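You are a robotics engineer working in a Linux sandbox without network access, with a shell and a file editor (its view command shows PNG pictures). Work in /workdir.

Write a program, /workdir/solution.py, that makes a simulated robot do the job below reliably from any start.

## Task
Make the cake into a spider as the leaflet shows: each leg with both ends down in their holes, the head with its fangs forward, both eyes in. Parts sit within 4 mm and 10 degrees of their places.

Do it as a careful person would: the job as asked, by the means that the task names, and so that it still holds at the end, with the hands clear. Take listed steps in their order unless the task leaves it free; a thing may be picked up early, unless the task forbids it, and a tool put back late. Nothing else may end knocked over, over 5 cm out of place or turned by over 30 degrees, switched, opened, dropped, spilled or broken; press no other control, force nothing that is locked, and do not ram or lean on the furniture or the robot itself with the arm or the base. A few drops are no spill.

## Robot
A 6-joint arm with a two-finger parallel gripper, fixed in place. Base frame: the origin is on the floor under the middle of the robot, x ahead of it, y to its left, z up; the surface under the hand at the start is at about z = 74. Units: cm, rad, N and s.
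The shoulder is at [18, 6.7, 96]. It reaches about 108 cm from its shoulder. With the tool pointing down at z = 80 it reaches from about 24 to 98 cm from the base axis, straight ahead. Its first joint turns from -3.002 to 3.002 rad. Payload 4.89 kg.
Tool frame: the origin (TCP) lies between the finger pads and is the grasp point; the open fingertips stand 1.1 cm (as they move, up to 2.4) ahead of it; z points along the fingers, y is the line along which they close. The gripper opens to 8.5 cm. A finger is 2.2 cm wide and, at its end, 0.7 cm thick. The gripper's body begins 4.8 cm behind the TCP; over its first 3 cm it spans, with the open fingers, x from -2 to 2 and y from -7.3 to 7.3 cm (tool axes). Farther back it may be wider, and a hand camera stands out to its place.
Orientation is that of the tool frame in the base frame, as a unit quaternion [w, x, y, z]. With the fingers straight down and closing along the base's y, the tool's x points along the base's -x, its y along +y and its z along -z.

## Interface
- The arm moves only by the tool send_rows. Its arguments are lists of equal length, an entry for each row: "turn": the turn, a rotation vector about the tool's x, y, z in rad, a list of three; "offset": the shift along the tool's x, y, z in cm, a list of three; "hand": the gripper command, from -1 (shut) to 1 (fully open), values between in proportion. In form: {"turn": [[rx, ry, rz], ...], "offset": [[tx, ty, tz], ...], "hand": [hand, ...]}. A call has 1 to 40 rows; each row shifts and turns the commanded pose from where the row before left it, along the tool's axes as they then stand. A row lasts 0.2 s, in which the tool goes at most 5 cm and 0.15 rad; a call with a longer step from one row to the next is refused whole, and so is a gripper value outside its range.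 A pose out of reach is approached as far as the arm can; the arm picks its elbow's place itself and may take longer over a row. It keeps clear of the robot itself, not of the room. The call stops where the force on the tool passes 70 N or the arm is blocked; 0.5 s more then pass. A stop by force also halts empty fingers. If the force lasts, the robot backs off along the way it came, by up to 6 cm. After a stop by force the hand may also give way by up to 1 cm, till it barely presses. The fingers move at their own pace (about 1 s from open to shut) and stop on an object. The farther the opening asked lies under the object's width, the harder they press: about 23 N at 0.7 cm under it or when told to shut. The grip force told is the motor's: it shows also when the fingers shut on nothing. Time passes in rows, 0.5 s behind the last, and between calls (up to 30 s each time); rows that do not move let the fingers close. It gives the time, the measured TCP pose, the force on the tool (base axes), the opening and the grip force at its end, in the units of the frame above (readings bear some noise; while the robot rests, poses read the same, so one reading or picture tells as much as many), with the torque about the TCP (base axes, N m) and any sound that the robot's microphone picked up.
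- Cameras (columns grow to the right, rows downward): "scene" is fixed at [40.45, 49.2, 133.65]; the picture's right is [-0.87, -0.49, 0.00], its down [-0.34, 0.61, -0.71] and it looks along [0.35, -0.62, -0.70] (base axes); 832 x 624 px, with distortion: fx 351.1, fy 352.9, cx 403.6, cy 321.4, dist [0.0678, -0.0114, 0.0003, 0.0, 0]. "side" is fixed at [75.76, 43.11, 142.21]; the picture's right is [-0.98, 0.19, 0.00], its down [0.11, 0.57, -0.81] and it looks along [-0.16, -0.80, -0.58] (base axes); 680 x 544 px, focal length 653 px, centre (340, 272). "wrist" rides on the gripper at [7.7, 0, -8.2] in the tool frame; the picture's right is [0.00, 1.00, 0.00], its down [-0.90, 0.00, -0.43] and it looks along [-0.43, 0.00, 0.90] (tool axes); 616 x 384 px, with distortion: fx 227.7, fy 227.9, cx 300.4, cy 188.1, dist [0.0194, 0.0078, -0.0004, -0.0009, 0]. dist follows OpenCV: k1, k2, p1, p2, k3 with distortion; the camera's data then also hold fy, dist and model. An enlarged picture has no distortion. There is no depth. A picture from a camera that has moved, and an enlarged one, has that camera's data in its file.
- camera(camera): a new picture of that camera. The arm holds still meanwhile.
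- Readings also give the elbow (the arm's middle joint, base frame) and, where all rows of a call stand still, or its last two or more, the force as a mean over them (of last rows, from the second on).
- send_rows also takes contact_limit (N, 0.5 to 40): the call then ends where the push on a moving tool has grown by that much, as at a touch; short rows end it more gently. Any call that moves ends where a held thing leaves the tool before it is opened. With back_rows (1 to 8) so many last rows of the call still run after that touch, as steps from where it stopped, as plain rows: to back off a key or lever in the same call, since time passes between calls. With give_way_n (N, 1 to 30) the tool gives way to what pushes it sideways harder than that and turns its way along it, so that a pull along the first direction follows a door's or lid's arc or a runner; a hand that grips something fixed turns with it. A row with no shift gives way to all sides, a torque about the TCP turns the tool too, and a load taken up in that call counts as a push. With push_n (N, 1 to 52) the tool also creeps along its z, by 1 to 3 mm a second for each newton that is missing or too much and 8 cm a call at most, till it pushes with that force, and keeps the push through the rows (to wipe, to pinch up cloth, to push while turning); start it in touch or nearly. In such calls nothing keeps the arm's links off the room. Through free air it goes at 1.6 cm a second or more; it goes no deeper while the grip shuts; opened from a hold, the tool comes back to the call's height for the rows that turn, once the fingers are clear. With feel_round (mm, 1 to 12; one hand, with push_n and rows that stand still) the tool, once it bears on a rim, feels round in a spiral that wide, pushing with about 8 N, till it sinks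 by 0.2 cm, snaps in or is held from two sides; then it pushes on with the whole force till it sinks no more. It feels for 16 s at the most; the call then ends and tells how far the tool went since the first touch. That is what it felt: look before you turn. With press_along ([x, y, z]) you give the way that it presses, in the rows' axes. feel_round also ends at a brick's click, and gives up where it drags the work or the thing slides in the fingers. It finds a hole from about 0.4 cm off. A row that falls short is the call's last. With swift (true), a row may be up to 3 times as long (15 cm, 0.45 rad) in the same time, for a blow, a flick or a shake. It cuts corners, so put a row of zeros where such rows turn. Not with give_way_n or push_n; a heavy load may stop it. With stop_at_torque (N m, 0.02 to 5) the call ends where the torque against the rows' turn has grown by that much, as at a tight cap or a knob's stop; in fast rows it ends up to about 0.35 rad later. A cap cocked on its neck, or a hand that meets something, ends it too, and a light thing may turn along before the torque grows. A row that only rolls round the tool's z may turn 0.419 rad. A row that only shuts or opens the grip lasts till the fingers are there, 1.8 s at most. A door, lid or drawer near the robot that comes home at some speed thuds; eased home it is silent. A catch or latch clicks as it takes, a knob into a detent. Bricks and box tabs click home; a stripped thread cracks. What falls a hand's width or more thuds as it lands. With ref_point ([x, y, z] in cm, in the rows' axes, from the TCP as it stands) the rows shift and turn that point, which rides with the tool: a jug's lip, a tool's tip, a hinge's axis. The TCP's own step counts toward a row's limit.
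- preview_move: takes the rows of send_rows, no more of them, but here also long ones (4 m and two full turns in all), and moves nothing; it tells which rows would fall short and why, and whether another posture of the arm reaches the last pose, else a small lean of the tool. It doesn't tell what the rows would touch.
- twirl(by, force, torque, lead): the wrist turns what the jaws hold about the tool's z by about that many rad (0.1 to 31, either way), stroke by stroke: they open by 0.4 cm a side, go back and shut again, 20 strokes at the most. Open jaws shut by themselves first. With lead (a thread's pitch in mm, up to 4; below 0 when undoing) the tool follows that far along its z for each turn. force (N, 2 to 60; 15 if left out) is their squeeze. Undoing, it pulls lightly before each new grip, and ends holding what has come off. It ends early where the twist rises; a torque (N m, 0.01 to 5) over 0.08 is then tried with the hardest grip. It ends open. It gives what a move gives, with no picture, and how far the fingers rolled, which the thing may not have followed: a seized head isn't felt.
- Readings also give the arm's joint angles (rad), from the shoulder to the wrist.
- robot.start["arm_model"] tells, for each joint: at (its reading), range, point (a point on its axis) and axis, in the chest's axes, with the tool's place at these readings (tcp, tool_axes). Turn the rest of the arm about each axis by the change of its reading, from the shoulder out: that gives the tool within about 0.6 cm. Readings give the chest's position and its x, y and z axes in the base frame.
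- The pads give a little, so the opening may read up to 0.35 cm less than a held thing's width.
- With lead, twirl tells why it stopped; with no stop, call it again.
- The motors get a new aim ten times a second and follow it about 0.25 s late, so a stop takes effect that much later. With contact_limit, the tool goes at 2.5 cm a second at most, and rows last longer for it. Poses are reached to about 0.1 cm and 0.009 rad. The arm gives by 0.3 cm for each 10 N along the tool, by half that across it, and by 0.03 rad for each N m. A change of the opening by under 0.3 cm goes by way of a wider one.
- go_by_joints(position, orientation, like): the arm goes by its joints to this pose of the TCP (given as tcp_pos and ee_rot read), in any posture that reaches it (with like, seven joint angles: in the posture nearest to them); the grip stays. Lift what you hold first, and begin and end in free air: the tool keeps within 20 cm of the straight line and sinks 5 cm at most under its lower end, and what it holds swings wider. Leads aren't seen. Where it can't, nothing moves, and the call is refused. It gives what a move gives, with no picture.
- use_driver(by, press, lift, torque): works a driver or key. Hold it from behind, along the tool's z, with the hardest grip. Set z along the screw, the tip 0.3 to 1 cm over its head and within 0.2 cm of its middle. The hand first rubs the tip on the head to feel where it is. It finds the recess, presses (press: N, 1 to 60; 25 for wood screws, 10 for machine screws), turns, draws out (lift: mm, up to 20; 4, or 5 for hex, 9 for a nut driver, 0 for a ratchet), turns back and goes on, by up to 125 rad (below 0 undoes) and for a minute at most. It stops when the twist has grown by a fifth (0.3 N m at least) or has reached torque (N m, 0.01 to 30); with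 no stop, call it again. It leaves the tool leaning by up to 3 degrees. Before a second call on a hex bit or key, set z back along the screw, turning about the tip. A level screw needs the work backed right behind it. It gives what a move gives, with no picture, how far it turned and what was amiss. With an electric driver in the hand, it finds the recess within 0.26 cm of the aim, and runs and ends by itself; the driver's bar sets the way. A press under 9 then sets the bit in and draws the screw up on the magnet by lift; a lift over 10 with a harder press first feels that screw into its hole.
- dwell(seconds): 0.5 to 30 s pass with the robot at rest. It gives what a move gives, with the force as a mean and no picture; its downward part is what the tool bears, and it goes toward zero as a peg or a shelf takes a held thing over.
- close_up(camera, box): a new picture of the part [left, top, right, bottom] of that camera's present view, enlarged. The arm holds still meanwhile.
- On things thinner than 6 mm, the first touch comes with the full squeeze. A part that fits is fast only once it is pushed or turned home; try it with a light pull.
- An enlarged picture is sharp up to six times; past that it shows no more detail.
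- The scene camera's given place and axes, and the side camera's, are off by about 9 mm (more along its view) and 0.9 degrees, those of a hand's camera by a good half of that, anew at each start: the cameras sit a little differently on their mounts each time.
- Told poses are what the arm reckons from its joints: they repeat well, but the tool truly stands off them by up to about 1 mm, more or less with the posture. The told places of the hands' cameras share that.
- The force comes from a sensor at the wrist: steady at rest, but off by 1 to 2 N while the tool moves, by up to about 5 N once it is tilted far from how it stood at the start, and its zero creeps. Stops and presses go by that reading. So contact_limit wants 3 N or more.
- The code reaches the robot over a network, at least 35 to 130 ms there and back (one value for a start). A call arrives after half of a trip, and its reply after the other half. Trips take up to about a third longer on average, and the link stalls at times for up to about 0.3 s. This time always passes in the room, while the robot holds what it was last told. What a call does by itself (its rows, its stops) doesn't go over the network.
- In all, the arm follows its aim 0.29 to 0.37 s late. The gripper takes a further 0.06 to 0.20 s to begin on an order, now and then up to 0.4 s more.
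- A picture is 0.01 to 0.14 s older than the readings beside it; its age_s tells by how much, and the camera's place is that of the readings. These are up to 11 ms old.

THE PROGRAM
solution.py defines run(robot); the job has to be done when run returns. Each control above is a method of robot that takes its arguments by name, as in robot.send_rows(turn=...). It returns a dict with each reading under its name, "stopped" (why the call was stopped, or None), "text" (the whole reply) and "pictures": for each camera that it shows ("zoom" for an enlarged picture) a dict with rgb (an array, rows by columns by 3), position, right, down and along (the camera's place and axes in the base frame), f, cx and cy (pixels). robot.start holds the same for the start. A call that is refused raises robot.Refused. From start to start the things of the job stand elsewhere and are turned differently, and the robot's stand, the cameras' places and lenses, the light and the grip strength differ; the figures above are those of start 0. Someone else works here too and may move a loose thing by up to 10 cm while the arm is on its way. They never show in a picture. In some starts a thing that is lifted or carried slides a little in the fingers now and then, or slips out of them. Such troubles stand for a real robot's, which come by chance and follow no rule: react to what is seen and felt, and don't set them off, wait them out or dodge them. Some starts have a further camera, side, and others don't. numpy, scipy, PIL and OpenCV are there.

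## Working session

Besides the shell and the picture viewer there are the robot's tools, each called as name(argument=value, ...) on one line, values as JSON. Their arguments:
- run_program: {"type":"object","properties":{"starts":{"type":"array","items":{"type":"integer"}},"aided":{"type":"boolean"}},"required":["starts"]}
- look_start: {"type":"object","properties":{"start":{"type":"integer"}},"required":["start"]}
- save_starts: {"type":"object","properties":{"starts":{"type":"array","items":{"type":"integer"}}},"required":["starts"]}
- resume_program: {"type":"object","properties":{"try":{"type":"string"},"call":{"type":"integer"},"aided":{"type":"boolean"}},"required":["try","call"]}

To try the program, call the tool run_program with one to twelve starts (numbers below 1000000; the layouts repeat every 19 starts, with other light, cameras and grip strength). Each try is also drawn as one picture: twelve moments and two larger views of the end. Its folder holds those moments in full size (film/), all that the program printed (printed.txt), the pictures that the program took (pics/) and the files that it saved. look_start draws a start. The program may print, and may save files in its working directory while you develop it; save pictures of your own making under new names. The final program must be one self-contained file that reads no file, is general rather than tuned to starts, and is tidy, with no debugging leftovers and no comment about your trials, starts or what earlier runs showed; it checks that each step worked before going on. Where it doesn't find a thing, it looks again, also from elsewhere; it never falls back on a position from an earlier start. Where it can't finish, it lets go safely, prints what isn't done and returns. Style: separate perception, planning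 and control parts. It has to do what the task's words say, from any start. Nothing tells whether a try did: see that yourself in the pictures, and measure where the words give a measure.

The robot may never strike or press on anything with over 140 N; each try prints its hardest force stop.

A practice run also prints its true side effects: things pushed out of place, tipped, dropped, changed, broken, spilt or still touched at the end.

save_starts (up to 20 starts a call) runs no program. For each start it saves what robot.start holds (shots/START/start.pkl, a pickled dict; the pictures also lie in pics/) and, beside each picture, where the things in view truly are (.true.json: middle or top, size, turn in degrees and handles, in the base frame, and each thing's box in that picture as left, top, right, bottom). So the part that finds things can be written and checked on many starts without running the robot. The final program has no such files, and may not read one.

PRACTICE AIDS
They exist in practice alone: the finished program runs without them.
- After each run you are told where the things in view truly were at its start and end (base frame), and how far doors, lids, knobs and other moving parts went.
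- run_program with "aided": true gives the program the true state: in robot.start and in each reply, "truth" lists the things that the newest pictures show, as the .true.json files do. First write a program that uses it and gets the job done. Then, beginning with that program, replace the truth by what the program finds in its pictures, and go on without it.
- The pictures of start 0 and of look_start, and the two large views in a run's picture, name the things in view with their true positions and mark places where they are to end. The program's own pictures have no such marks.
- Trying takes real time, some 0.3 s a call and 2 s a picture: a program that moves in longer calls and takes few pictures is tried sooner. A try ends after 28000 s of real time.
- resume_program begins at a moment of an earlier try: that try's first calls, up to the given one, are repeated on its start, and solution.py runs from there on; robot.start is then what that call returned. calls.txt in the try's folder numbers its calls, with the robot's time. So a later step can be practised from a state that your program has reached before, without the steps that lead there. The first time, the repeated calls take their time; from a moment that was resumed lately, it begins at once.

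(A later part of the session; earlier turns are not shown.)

View /workdir/tmp/m_side.png

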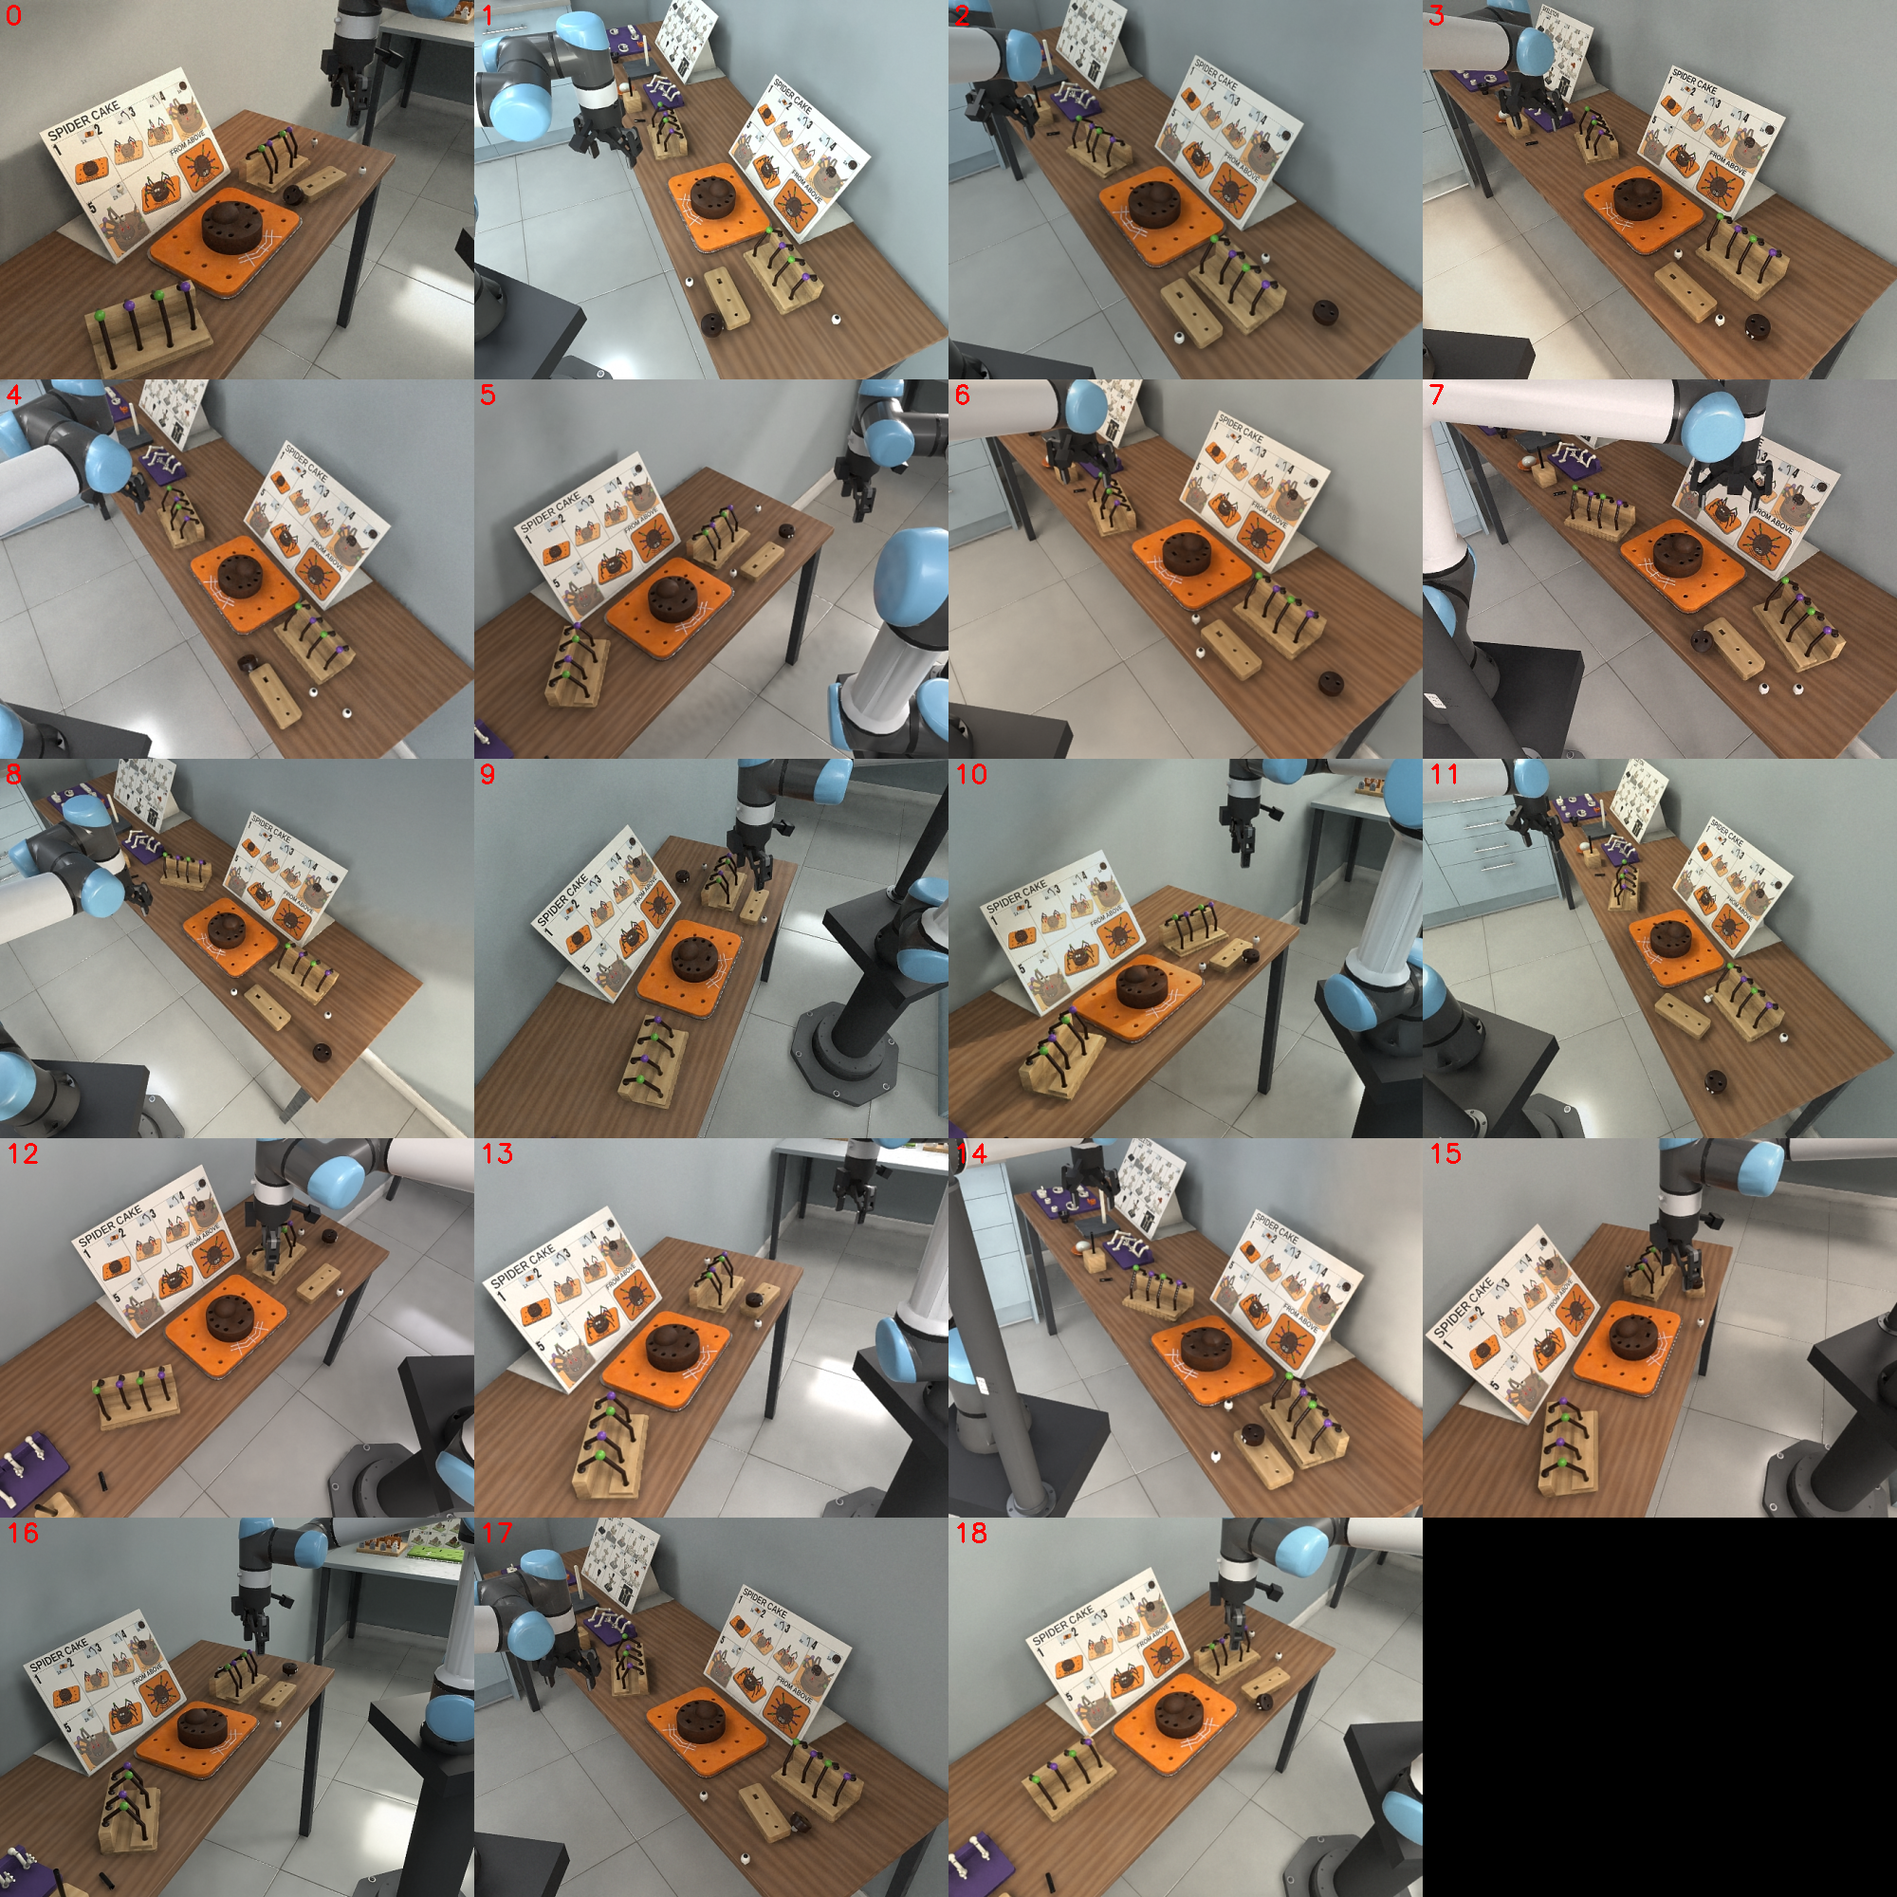

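View /workdir/tmp/m_scene.png

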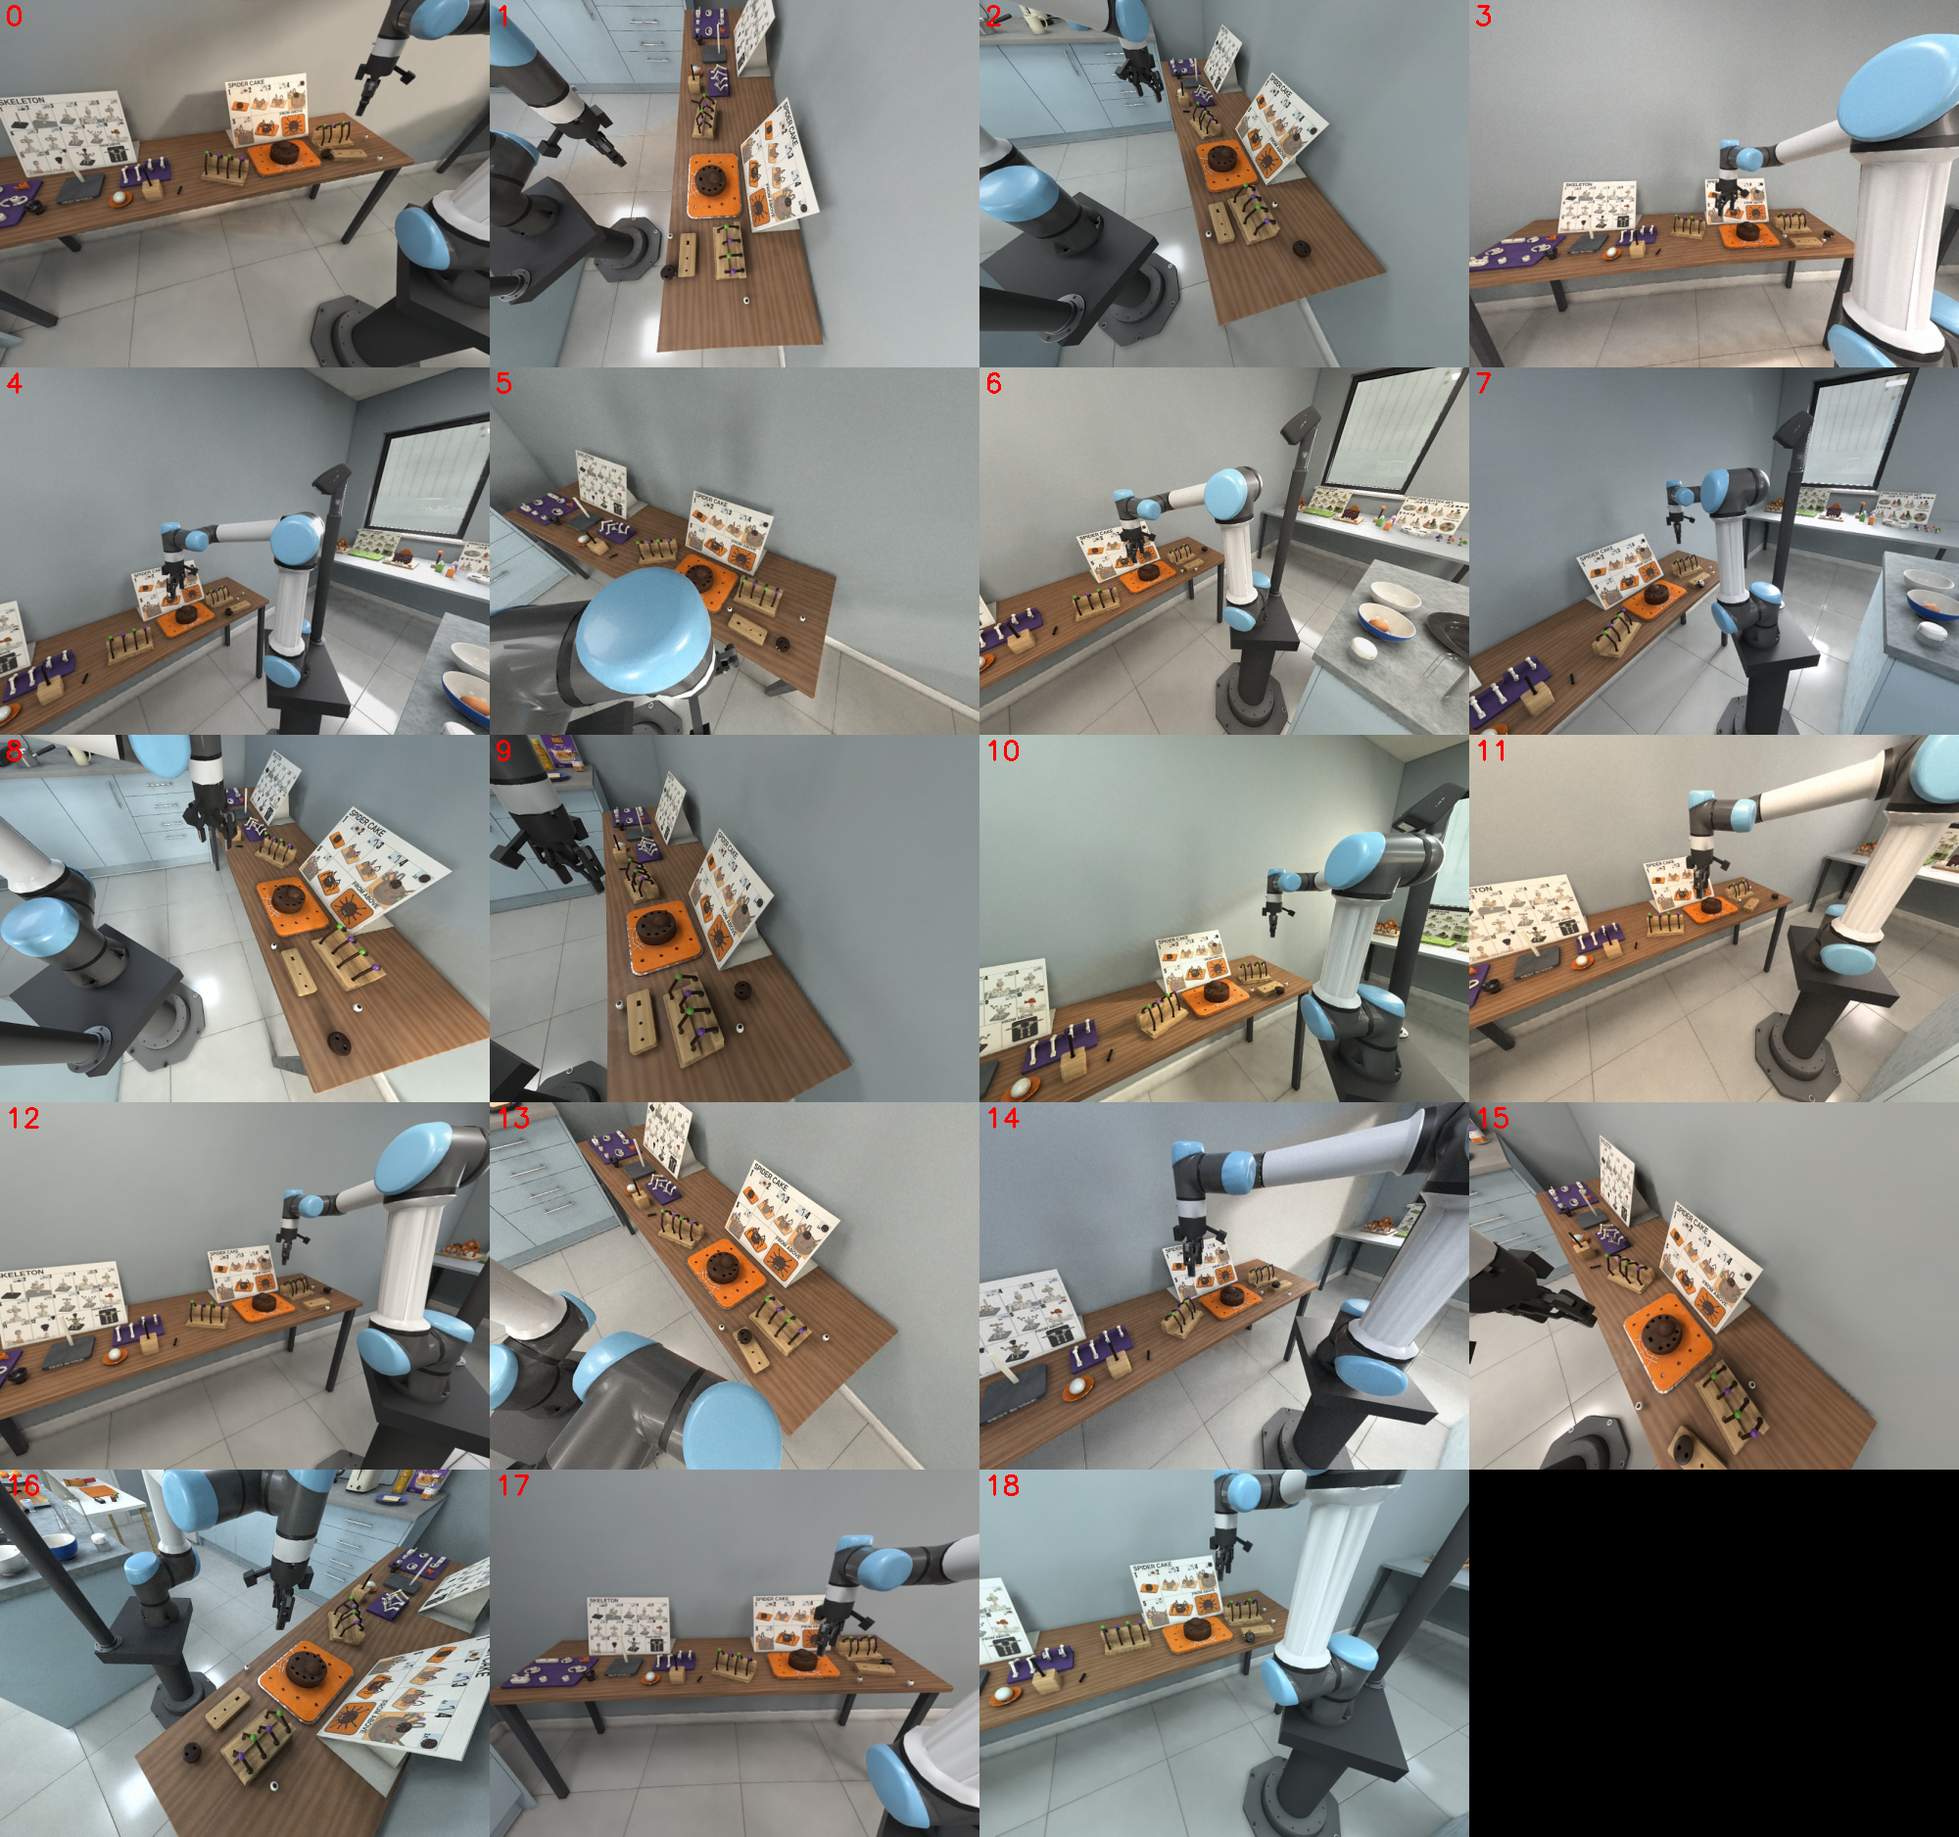

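```bash
cd /workdir; grep -E "==|head|eye|cake|stand|block|cap" tmp/all.txt | sed 's/\[0.0.*//; s/\[-0.0.*//' | awk '{ if ($1=="==") print $1,$2; else print }' | sed 's/\[5.0, 5.0, 3.8\]//; s/\[1.9, 1.9, 3.0\]//; s/\[31.2, 23.2, 8.8\]//; s/\[19.0, 11.2, 6.2\]//; s/\[15.0, 6.0, 2.3\]//; s/chocolate spider//' | sed -n 30,200p | cut -c1-70; grep -v == tmp/all.txt | sed 's/\[.*//' | sort | uniq -c
```

```text
    sugar eye [31.2, -64.8, 75.5]  5.0 0 [74.0, 77.0] 
    sugar eye [34.5, -56.7, 75.5]  25.0 0 [74.0, 77.0] 
    cake board [64.5, -33.3, 78.4]  -135.0 0 [74.0, 82.8] 
    drying block [83.2, -7.8, 77.1]  -144.0 0 [74.0, 80.2] 
== 5
     head [16.9, -74.9, 75.9]  -162.0 0 [74.0, 77.8] 
    sugar eye [23.7, -87.5, 75.5]  -117.0 0 [74.0, 77.0] 
    sugar eye [35.5, -59.8, 75.5]  -15.0 0 [74.0, 77.0] 
    topper stand [26.2, -64.3, 75.1]  -135.0 0 [74.0, 76.3] 
== 6
     head [33.8, -71.5, 75.9]  66.0 0 [74.0, 77.8] 
    sugar eye [37.7, -43.8, 75.5]  68.0 0 [74.0, 77.0] 
    sugar eye [47.0, -41.4, 75.5]  136.0 0 [74.0, 77.0] 
    cake board [68.0, -36.9, 78.4]  -135.0 0 [74.0, 82.8] 
    drying block [84.9, -9.4, 77.1]  -149.0 0 [74.0, 80.2] 
== 7
     head [24.3, -47.2, 75.7]  83.0 44 [72.0, 79.4] 
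    sugar eye [14.3, -66.7, 75.5]  37.0 0 [74.0, 77.0] 
    sugar eye [13.7, -59.8, 75.5]  -127.0 0 [74.0, 77.0] 
    topper stand [23.7, -53.8, 75.1]  -141.0 0 [74.0, 76.3] 
    cake board [50.4, -40.4, 78.4]  -135.0 0 [74.0, 82.8] 
    drying block [30.1, -68.1, 77.1]  -153.0 0 [74.0, 80.2] 
== 8
     head [23.0, -68.9, 75.9]  63.0 0 [74.0, 77.8] 
    sugar eye [34.7, -71.8, 75.5]  30.0 0 [74.0, 77.0] 
    sugar eye [40.9, -43.4, 75.5]  -15.0 0 [74.0, 77.0] 
    cake board [64.5, -40.4, 78.4]  -135.0 0 [74.0, 82.8] 
== 9
     head [50.2, -57.9, 75.9]  -173.0 0 [74.0, 77.8] 
    sugar eye [33.9, -28.8, 75.5]  126.0 0 [74.0, 77.0] 
    sugar eye [40.9, -60.7, 75.5]  25.0 0 [74.0, 77.0] 
    cake board [61.0, -22.7, 78.4]  -135.0 0 [74.0, 82.8] 
    topper stand [33.2, -36.0, 75.1]  -135.0 0 [74.0, 76.3] 
    drying block [38.5, -47.9, 77.1]  -132.0 0 [74.0, 80.2] 
== 10
     head [28.5, -39.7, 75.9]  118.0 0 [74.0, 77.8] 
    sugar eye [42.8, -37.8, 75.5]  -54.0 0 [74.0, 77.0] 
    sugar eye [24.3, -48.9, 75.5]  24.0 0 [74.0, 77.0] 
    topper stand [33.2, -43.1, 75.1]  -135.0 0 [74.0, 76.3] 
    drying block [42.1, -54.6, 77.1]  -151.0 0 [74.0, 80.2] 
    cake board [61.0, -29.8, 78.4]  -135.0 0 [74.0, 82.8] 
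== 11
     head [20.3, -60.9, 75.9]  -107.0 0 [74.0, 77.8] 
    sugar eye [38.0, -74.2, 75.5]  -146.0 0 [74.0, 77.0] 
    sugar eye [43.9, -53.1, 75.0]  43.0 98 [73.5, 76.5] 
    drying block [80.0, -10.5, 77.1]  -159.0 0 [74.0, 80.2] 
== 12
     head [27.2, -68.7, 75.9]  -121.0 0 [74.0, 77.8] 
    sugar eye [35.9, -71.8, 75.5]  68.0 0 [74.0, 77.0] 
    sugar eye [27.7, -46.0, 75.5]  -100.0 0 [74.0, 77.0] 
    cake board [61.0, -36.9, 78.4]  -135.0 0 [74.0, 82.8] 
    topper stand [33.2, -50.2, 75.1]  -135.0 0 [74.0, 76.3] 
    drying block [44.8, -61.2, 77.1]  -128.0 0 [74.0, 80.2] 
== 13
     head [29.3, -51.6, 76.7]  -142.0 0 [74.8, 78.6] 
    sugar eye [34.0, -79.1, 75.5]  36.0 0 [74.0, 77.0] 
    sugar eye [32.0, -43.1, 75.5]  -160.0 0 [74.0, 77.0] 
    topper stand [26.2, -54.0, 75.1]  -142.0 0 [74.0, 76.3] 
    drying block [36.1, -62.8, 77.1]  -132.0 0 [74.0, 80.2] 
== 14
     head [20.9, -53.0, 76.7]  -138.0 0 [74.8, 78.6] 
    sugar eye [14.4, -46.4, 75.5]  115.0 0 [74.0, 77.0] 
    sugar eye [29.7, -45.7, 75.5]  133.0 0 [74.0, 77.0] 
    drying block [66.8, -15.5, 77.1]  -104.0 0 [74.0, 80.2] 
    marker cap [74.8, 4.8, 74.5] [1.1, 1.1, 4.2] 25.0 90 [74.0, 75.1] 
    pen stand [81.7, 11.7, 76.8] [6.0, 6.0, 5.6] -135.0 0 [74.0, 79.6]
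== 15
     head [29.4, -59.7, 76.7]  -117.0 0 [74.8, 78.6] 
    sugar eye [45.0, -77.6, 75.5]  133.0 0 [74.0, 77.0] 
    sugar eye [36.3, -45.0, 75.5]  65.0 0 [74.0, 77.0] 
    cake board [57.4, -47.5, 78.4]  -135.0 0 [74.0, 82.8] 
== 16
     head [27.6, -53.1, 75.9]  -141.0 0 [74.0, 77.8] 
    sugar eye [49.2, -60.0, 75.5]  121.0 0 [74.0, 77.0] 
    sugar eye [42.9, -24.0, 75.5]  -12.0 0 [74.0, 77.0] 
    cake board [64.5, -26.3, 78.4]  -135.0 0 [74.0, 82.8] 
    topper stand [36.8, -39.6, 75.1]  -135.0 0 [74.0, 76.3] 
    drying block [45.6, -49.8, 77.1]  -138.0 0 [74.0, 80.2] 
== 17
     head [31.4, -70.1, 75.7]  122.0 44 [72.6, 78.9] 
    sugar eye [20.7, -59.2, 75.5]  121.0 0 [74.0, 77.0] 
    sugar eye [36.3, -47.7, 75.5]  -29.0 0 [74.0, 77.0] 
    cake board [61.0, -44.0, 78.4]  -135.0 0 [74.0, 82.8] 
== 18
     head [36.3, -33.8, 75.8]  123.0 46 [72.4, 79.1] 
    sugar eye [27.9, -52.5, 75.5]  33.0 0 [74.0, 77.0] 
    sugar eye [34.6, -63.6, 75.5]  -170.0 0 [74.0, 77.0] 
    cake board [61.0, -29.8, 78.4]  -135.0 0 [74.0, 82.8] 
    topper stand [34.0, -41.2, 75.1]  -147.0 0 [74.0, 76.3] 
    drying block [43.9, -52.6, 77.1]  -144.0 0 [74.0, 80.2] 
     15     cake board 
     19     chocolate spider head 
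     14     drying block 
      1     food pen 
      6     leaflet 
     76     long chocolate leg 
      3     marker cap 
      1     pen stand 
     76     short chocolate leg 
     38     sugar eye 
     10     topper stand 
```

```bash
cd /workdir; cat > tmp/base.py <<'E'
import numpy as np, cv2, pickle, time
from scipy.spatial.transform import Rotation as Rot, Slerp
from PIL import Image
def q2R(q): return Rot.from_quat([q[1],q[2],q[3],q[0]]).as_matrix()
def down(yaw):
    # tool x along heading yaw, z down
    x=np.array([np.cos(yaw),np.sin(yaw),0]); z=np.array([0,0,-1.]); return np.column_stack([x,np.cross(z,x),z])
CAM=np.array([7.7,0,-8.2])
class Arm:
    def __init__(s,robot):
        s.r=robot; s.last=robot.start; s.hand=1.0
    @property
    def p(s): return np.array(s.last['tcp_pos'])
    @property
    def R(s): return q2R(s.last['ee_rot'])
    def rows(s,p,R,step=4.5,rs=0.14):
        p0,R0=s.p,s.R
        rv=Rot.from_matrix(R0.T@R).as_rotvec()
        n=int(max(1,np.ceil(np.linalg.norm(p-p0)/step),np.ceil(np.linalg.norm(rv)/rs)))
        T=[];O=[]
        for i in range(n):
            Ri=R0@Rot.from_rotvec(rv*i/n).as_matrix()
            T.append((rv/n).tolist()); O.append((Ri.T@(p-p0)/n).tolist())
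        return T,O
    def move(s,p,R=None,hand=None,step=4.5,rs=0.14,**kw):
        if R is None: R=s.R
        if hand is not None: s.hand=hand
        T,O=s.rows(np.array(p,float),R,step,rs)
        for i in range(0,len(T),40):
            s.last=s.r.send_rows(turn=T[i:i+40],offset=O[i:i+40],hand=[s.hand]*len(T[i:i+40]),**kw)
        return s.last
    def grip(s,h):
        s.hand=h
        s.last=s.r.send_rows(turn=[[0,0,0]],offset=[[0,0,0]],hand=[h]); return s.last
def save(name,obj):
    pickle.dump(obj,open(name+'.pkl','wb'))
E
cat tmp/base.py > solution.py; cat >> solution.py <<'E'
def run(robot):
    a=Arm(robot)
    print(robot.start.get('truth'))
    r=robot.close_up(camera='side',box=[50,90,340,380]); print(r['text']); print({k:v for k,v in r['pictures']['zoom'].items() if k!='rgb'}, r['pictures']['zoom']['rgb'].shape)
    r=robot.close_up(camera='side',box=[260,270,400,380]); print(r['text'])
    r=robot.close_up(camera='side',box=[400,230,540,310]); print(r['text'])
    r=robot.close_up(camera='side',box=[340,170,460,290]); print(r['text'])
    R=down(np.radians(135))
    r=a.move([62,-31,98],R); print(r['text'], list(r), list(r['pictures']))
    print(a.R-R)
    r=robot.camera(camera='wrist'); print(r['text'])
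    r=robot.close_up(camera='wrist',box=[154,40,462,232]); print(r['text']);print({k:v for k,v in r['pictures']['zoom'].items() if k!='rgb'}, r['pictures']['zoom']['rgb'].shape)
    r=a.move([62,-31,98],R); print(r['text'])
    r=a.move([62,-31,98],R@Rot.from_rotvec([0,-0.6,0]).as_matrix()); print(r['text'])
    r=robot.camera(camera='wrist'); print(r['text'])
    r=robot.close_up(camera='wrist',box=[154,40,462,232]); print(r['text'])
E
```

```text
(no output)
```

run_program(starts=[0], aided=true)

```text
start 0: the program ran to its end; ended at 5 s after 11 calls; force stops 0; side effects: none; picture: runs/002_start0/film.png
truly, at the start (base frame, cm): long chocolate leg middle [88.9, -7.5, 80.2], turned 105.0 degrees; short chocolate leg middle [84.5, -9.5, 79.6], turned 105.0 degrees; long chocolate leg middle [79.7, -10.0, 80.2], turned 105.0 degrees; short chocolate leg middle [75.3, -12.1, 79.6], turned 105.0 degrees; long chocolate leg middle [53.1, -53.2, 80.2], turned 133.0 degrees; short chocolate leg middle [50.1, -57.1, 79.6], turned 133.0 degrees; long chocolate leg middle [46.0, -59.7, 80.2], turned 133.0 degrees; short chocolate leg middle [43.0, -63.5, 79.6], turned 133.0 degrees; chocolate spider head middle [46.2, -43.6, 75.8], turned 17.0 degrees; sugar eye middle [33.3, -68.4, 75.5], turned 3.0 degrees; sugar eye middle [25.5, -51.4, 75.5], turned 155.0 degrees; topper stand middle [38.1, -48.7, 75.1], turned -149.0 degrees; cake board middle [64.5, -33.3, 78.4], turned -135.0 degrees; drying block middle [47.5, -57.8, 77.1], turned -137.0 degrees
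truly, at the end (base frame, cm): long chocolate leg middle [88.9, -7.5, 80.2], turned 105.0 degrees; short chocolate leg middle [84.5, -9.5, 79.6], turned 105.0 degrees; long chocolate leg middle [79.7, -10.0, 80.2], turned 105.0 degrees; short chocolate leg middle [75.3, -12.1, 79.6], turned 105.0 degrees; long chocolate leg middle [53.1, -53.2, 80.2], turned 133.0 degrees; short chocolate leg middle [50.1, -57.1, 79.6], turned 133.0 degrees; long chocolate leg middle [46.0, -59.7, 80.2], turned 133.0 degrees; short chocolate leg middle [43.0, -63.5, 79.6], turned 133.0 degrees; chocolate spider head middle [46.2, -43.6, 75.8], turned 17.0 degrees; sugar eye middle [33.3, -68.4, 75.5], turned 3.0 degrees; sugar eye middle [25.5, -51.4, 75.5], turned 155.0 degrees; cake board middle [64.5, -33.3, 78.4], turned -135.0 degrees; leaflet middle [81.0, -50.8, 87.3], turned -134.0 degrees; drying block middle [81.9, -9.0, 77.1], turned -165.0 degrees; topper stand middle [38.1, -48.7, 75.1], turned -149.0 degrees; drying block middle [47.5, -57.8, 77.1], turned -137.0 degrees
-57.8, 77.1], 'size': [19.0, 11.2, 6.2], 'yaw': -137.0, 'tilt': 0, 'foot_top_z': [74.0, 80.2]}]
1.88 times; it has an f, cx and cy of its own
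{'position': array([ 75.76,  43.11, 142.21]), 'right': array([-0.9815,  0.1916,  0.    ]), 'down': array([ 0.1118,  0.5727, -0.8121]), 'along': array([-0.1556, -0.7971, -0.5835]), 'f': 1225.7, 'cx': 612.0, 'cy': 341.4, 'age_s': 0.056} (544, 680, 3)
4.86 times; it has an f, cx and cy of its own
4.86 times; it has an f, cx and cy of its own
4.53 times; it has an f, cx and cy of its own
t: 2.2
tcp_pos: [62.01, -30.97, 97.99]
ee_rot: [-0.001, 0.382, 0.924, -0.001]
ft_force: [-0.7, 0.5, 0.1]
torque: [-0.08, -0.09, 0.0]
opening: 8.52
finger_force: 0.1
joint angles: [-0.716, 0.379, 0.0, 1.538, 1.916, 1.574, 0.07]
elbow: [18.3, -9.82, 135.5]
joints allow a turn about the tool's z of: [2.967, -3.142]
chest position: [0.0, 0.0, 96.0]
chest axes: [[1.0, 0.0, 0.0], [0.0, 1.0, -0.0001], [0.0, 0.0001, 1.0]] ['stopped', 'text', 't', 'tcp_pos', 'ee_rot', 'ft_force', 'torque', 'opening', 'finger_force', 'joint angles', 'elbow', "joints allow a turn about the tool's z of", 'chest position', 'chest axes', 'truth', 'pictures'] []
[[-9.56221588e-04 -9.62350146e-04 -2.61277861e-03]
 [-9.58348954e-04  9.56221588e-04 -1.08432313e-03]
 [ 1.08432313e-03 -2.61277861e-03  4.00119236e-06]]
taken
2.02 times; it has an f, cx and cy of its own
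{'position': array([ 56.63, -25.58, 106.26]), 'right': array([ 7.065e-01,  7.077e-01, -1.000e-04]), 'down': array([ 0.639 , -0.6378,  0.4301]), 'along': array([ 0.3043, -0.3039, -0.9028]), 'f': 460.3, 'cx': 292.5, 'cy': 296.2, 'age_s': 0.03} (385, 616, 3)
t: 3.2
tcp_pos: [61.93, -31.11, 98.05]
ee_rot: [0.0, 0.382, 0.924, 0.001]
ft_force: [-0.3, 0.2, 0.2]
torque: [-0.03, -0.03, 0.0]
opening: 8.52
finger_force: 0.1
joint angles: [-0.719, 0.379, 0.0, 1.538, 1.915, 1.569, 0.065]
elbow: [18.3, -9.82, 135.5]
joints allow a turn about the tool's z of: [2.967, -3.142]
chest position: [0.0, 0.0, 96.0]
chest axes: [[1.0, 0.0, 0.0], [0.0, 1.0, 0.0], [0.0, 0.0, 1.0]]
t: 4.8
tcp_pos: [62.0, -30.9, 97.99]
ee_rot: [0.273, 0.368, 0.882, -0.111]
ft_force: [-1.9, -0.7, 1.4]
torque: [0.14, -0.17, 0.14]
opening: 8.52
finger_force: 0.0
joint angles: [-0.696, 0.251, 0.0, 2.005, 2.854, 1.618, 0.079]
elbow: [14.59, -6.3, 137.2]
joints allow a turn about the tool's z of: [2.967, -3.142]
chest position: [0.0, 0.0, 96.0]
chest axes: [[1.0, 0.0, 0.0], [0.0, 1.0, 0.0], [0.0, 0.0, 1.0]]
taken
2.02 times; it has an f, cx and cy of its own
```

```bash
cd /workdir; ls -R runs/002_start0 | head -60; cat runs/002_start0/calls.txt | cut -c1-200; cd runs/002_start0/pics; python3 -c "
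from PIL import Image
import glob
f=sorted(glob.glob('*zoom*.png'));print(f)
ims=[Image.open(x) for x in f[:4]]
m=Image.new('RGB',(1360,1088))
for i,im in enumerate(ims): m.paste(im,((i%2)*680,(i//2)*544))
m.save('/workdir/tmp/a.png')
f=f[4:]+sorted(glob.glob('*wrist*.png'))[-2:]
ims=[Image.open(x) for x in f[:4]]
m=Image.new('RGB',(1232,770))
for i,im in enumerate(ims): m.paste(im,((i%2)*616,(i//2)*385))
m.save('/workdir/tmp/b.png')
"
```

```text
runs/002_start0:
calls.txt
film
film.png
pics
printed.txt
solution.py

runs/002_start0/film:
00_0s.png
01_0s.png
02_0s.png
03_0s.png
04_0s.png
05_0s.png
06_5s.png
07_5s.png
08_5s.png
09_5s.png
10_5s.png
11_5s.png

runs/002_start0/pics:
000_scene.json
000_scene.png
000_side.json
000_side.png
000_wrist.json
000_wrist.png
001_zoom.json
001_zoom.png
002_zoom.json
002_zoom.png
003_zoom.json
003_zoom.png
004_zoom.json
004_zoom.png
006_wrist.json
006_wrist.png
007_zoom.json
007_zoom.png
010_wrist.json
010_wrist.png
011_zoom.json
011_zoom.png
1 0.1 s close_up
2 0.1 s close_up
3 0.2 s close_up
4 0.2 s close_up
5 2.2 s send_rows
6 2.3 s camera
7 2.3 s close_up
8 3.2 s send_rows
9 4.8 s send_rows
10 4.9 s camera
11 4.9 s close_up
['001_zoom.png', '002_zoom.png', '003_zoom.png', '004_zoom.png', '007_zoom.png', '011_zoom.png']
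```

View /workdir/tmp/a.png

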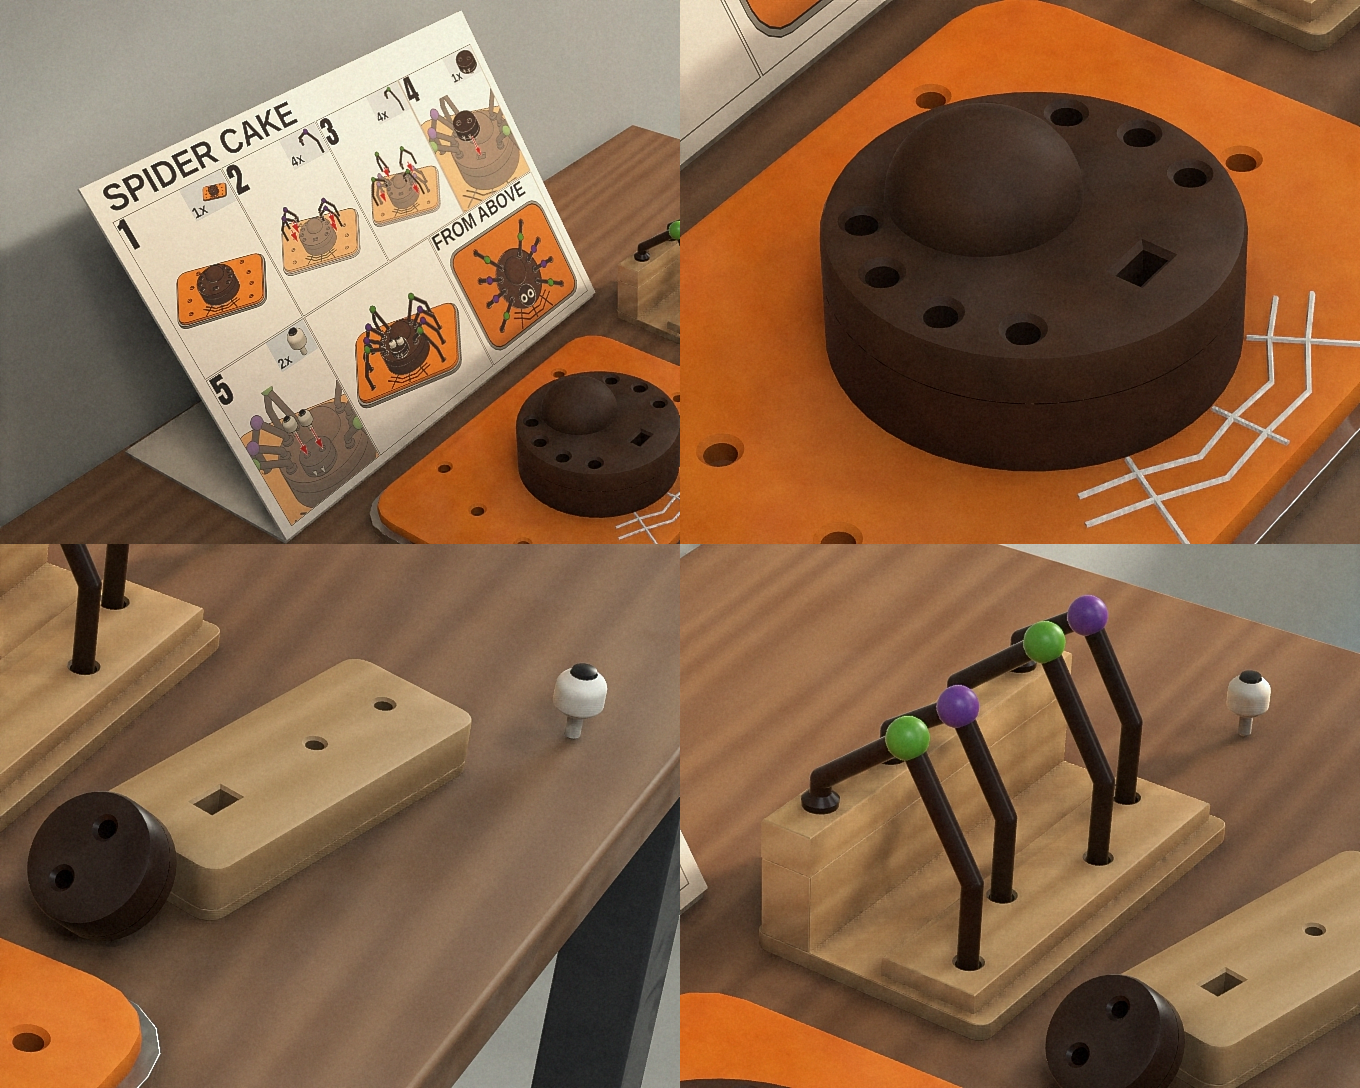

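View /workdir/tmp/b.png

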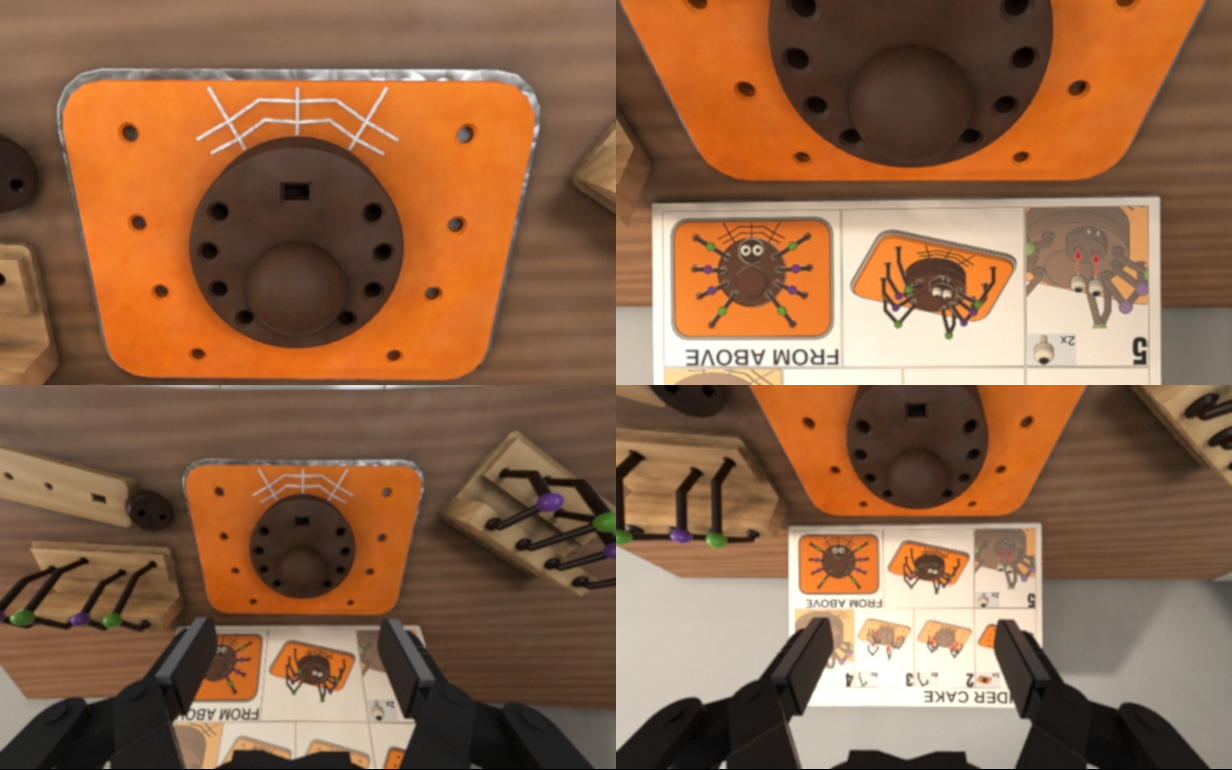

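```bash
cd /workdir; head -c 2500 runs/002_start0/printed.txt | tail -c 1200; python3 -c "
from PIL import Image
print(Image.open('runs/002_start0/film.png').size, Image.open('runs/002_start0/film/00_0s.png').size)"
```

```text
 'centre': [33.3, -68.4, 75.5], 'size': [1.9, 1.9, 3.0], 'yaw': 3.0, 'tilt': 0, 'foot_top_z': [74.0, 77.0]}, {'name': 'sugar eye', 'centre': [25.5, -51.4, 75.5], 'size': [1.9, 1.9, 3.0], 'yaw': 155.0, 'tilt': 0, 'foot_top_z': [74.0, 77.0]}, {'name': 'topper stand', 'centre': [38.1, -48.7, 75.1], 'size': [15.0, 6.0, 2.3], 'yaw': -149.0, 'tilt': 0, 'foot_top_z': [74.0, 76.3]}, {'name': 'cake board', 'centre': [64.5, -33.3, 78.4], 'size': [31.2, 23.2, 8.8], 'yaw': -135.0, 'tilt': 0, 'foot_top_z': [74.0, 82.8]}, {'name': 'drying block', 'centre': [47.5, -57.8, 77.1], 'size': [19.0, 11.2, 6.2], 'yaw': -137.0, 'tilt': 0, 'foot_top_z': [74.0, 80.2]}]
1.88 times; it has an f, cx and cy of its own
{'position': array([ 75.76,  43.11, 142.21]), 'right': array([-0.9815,  0.1916,  0.    ]), 'down': array([ 0.1118,  0.5727, -0.8121]), 'along': array([-0.1556, -0.7971, -0.5835]), 'f': 1225.7, 'cx': 612.0, 'cy': 341.4, 'age_s': 0.056} (544, 680, 3)
4.86 times; it has an f, cx and cy of its own
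4.86 times; it has an f, cx and cy of its own
4.53 times; it has an f, cx and cy of its own
t: 2.2
tcp_pos: [62.01, -30.97, 97.99]
ee_rot: [-0.001, 0.382, 0.924, -0.001]
ft_force: [-0.7, 0.5, 0.1]
torque: [-(1280, 1000) (640, 400)
```

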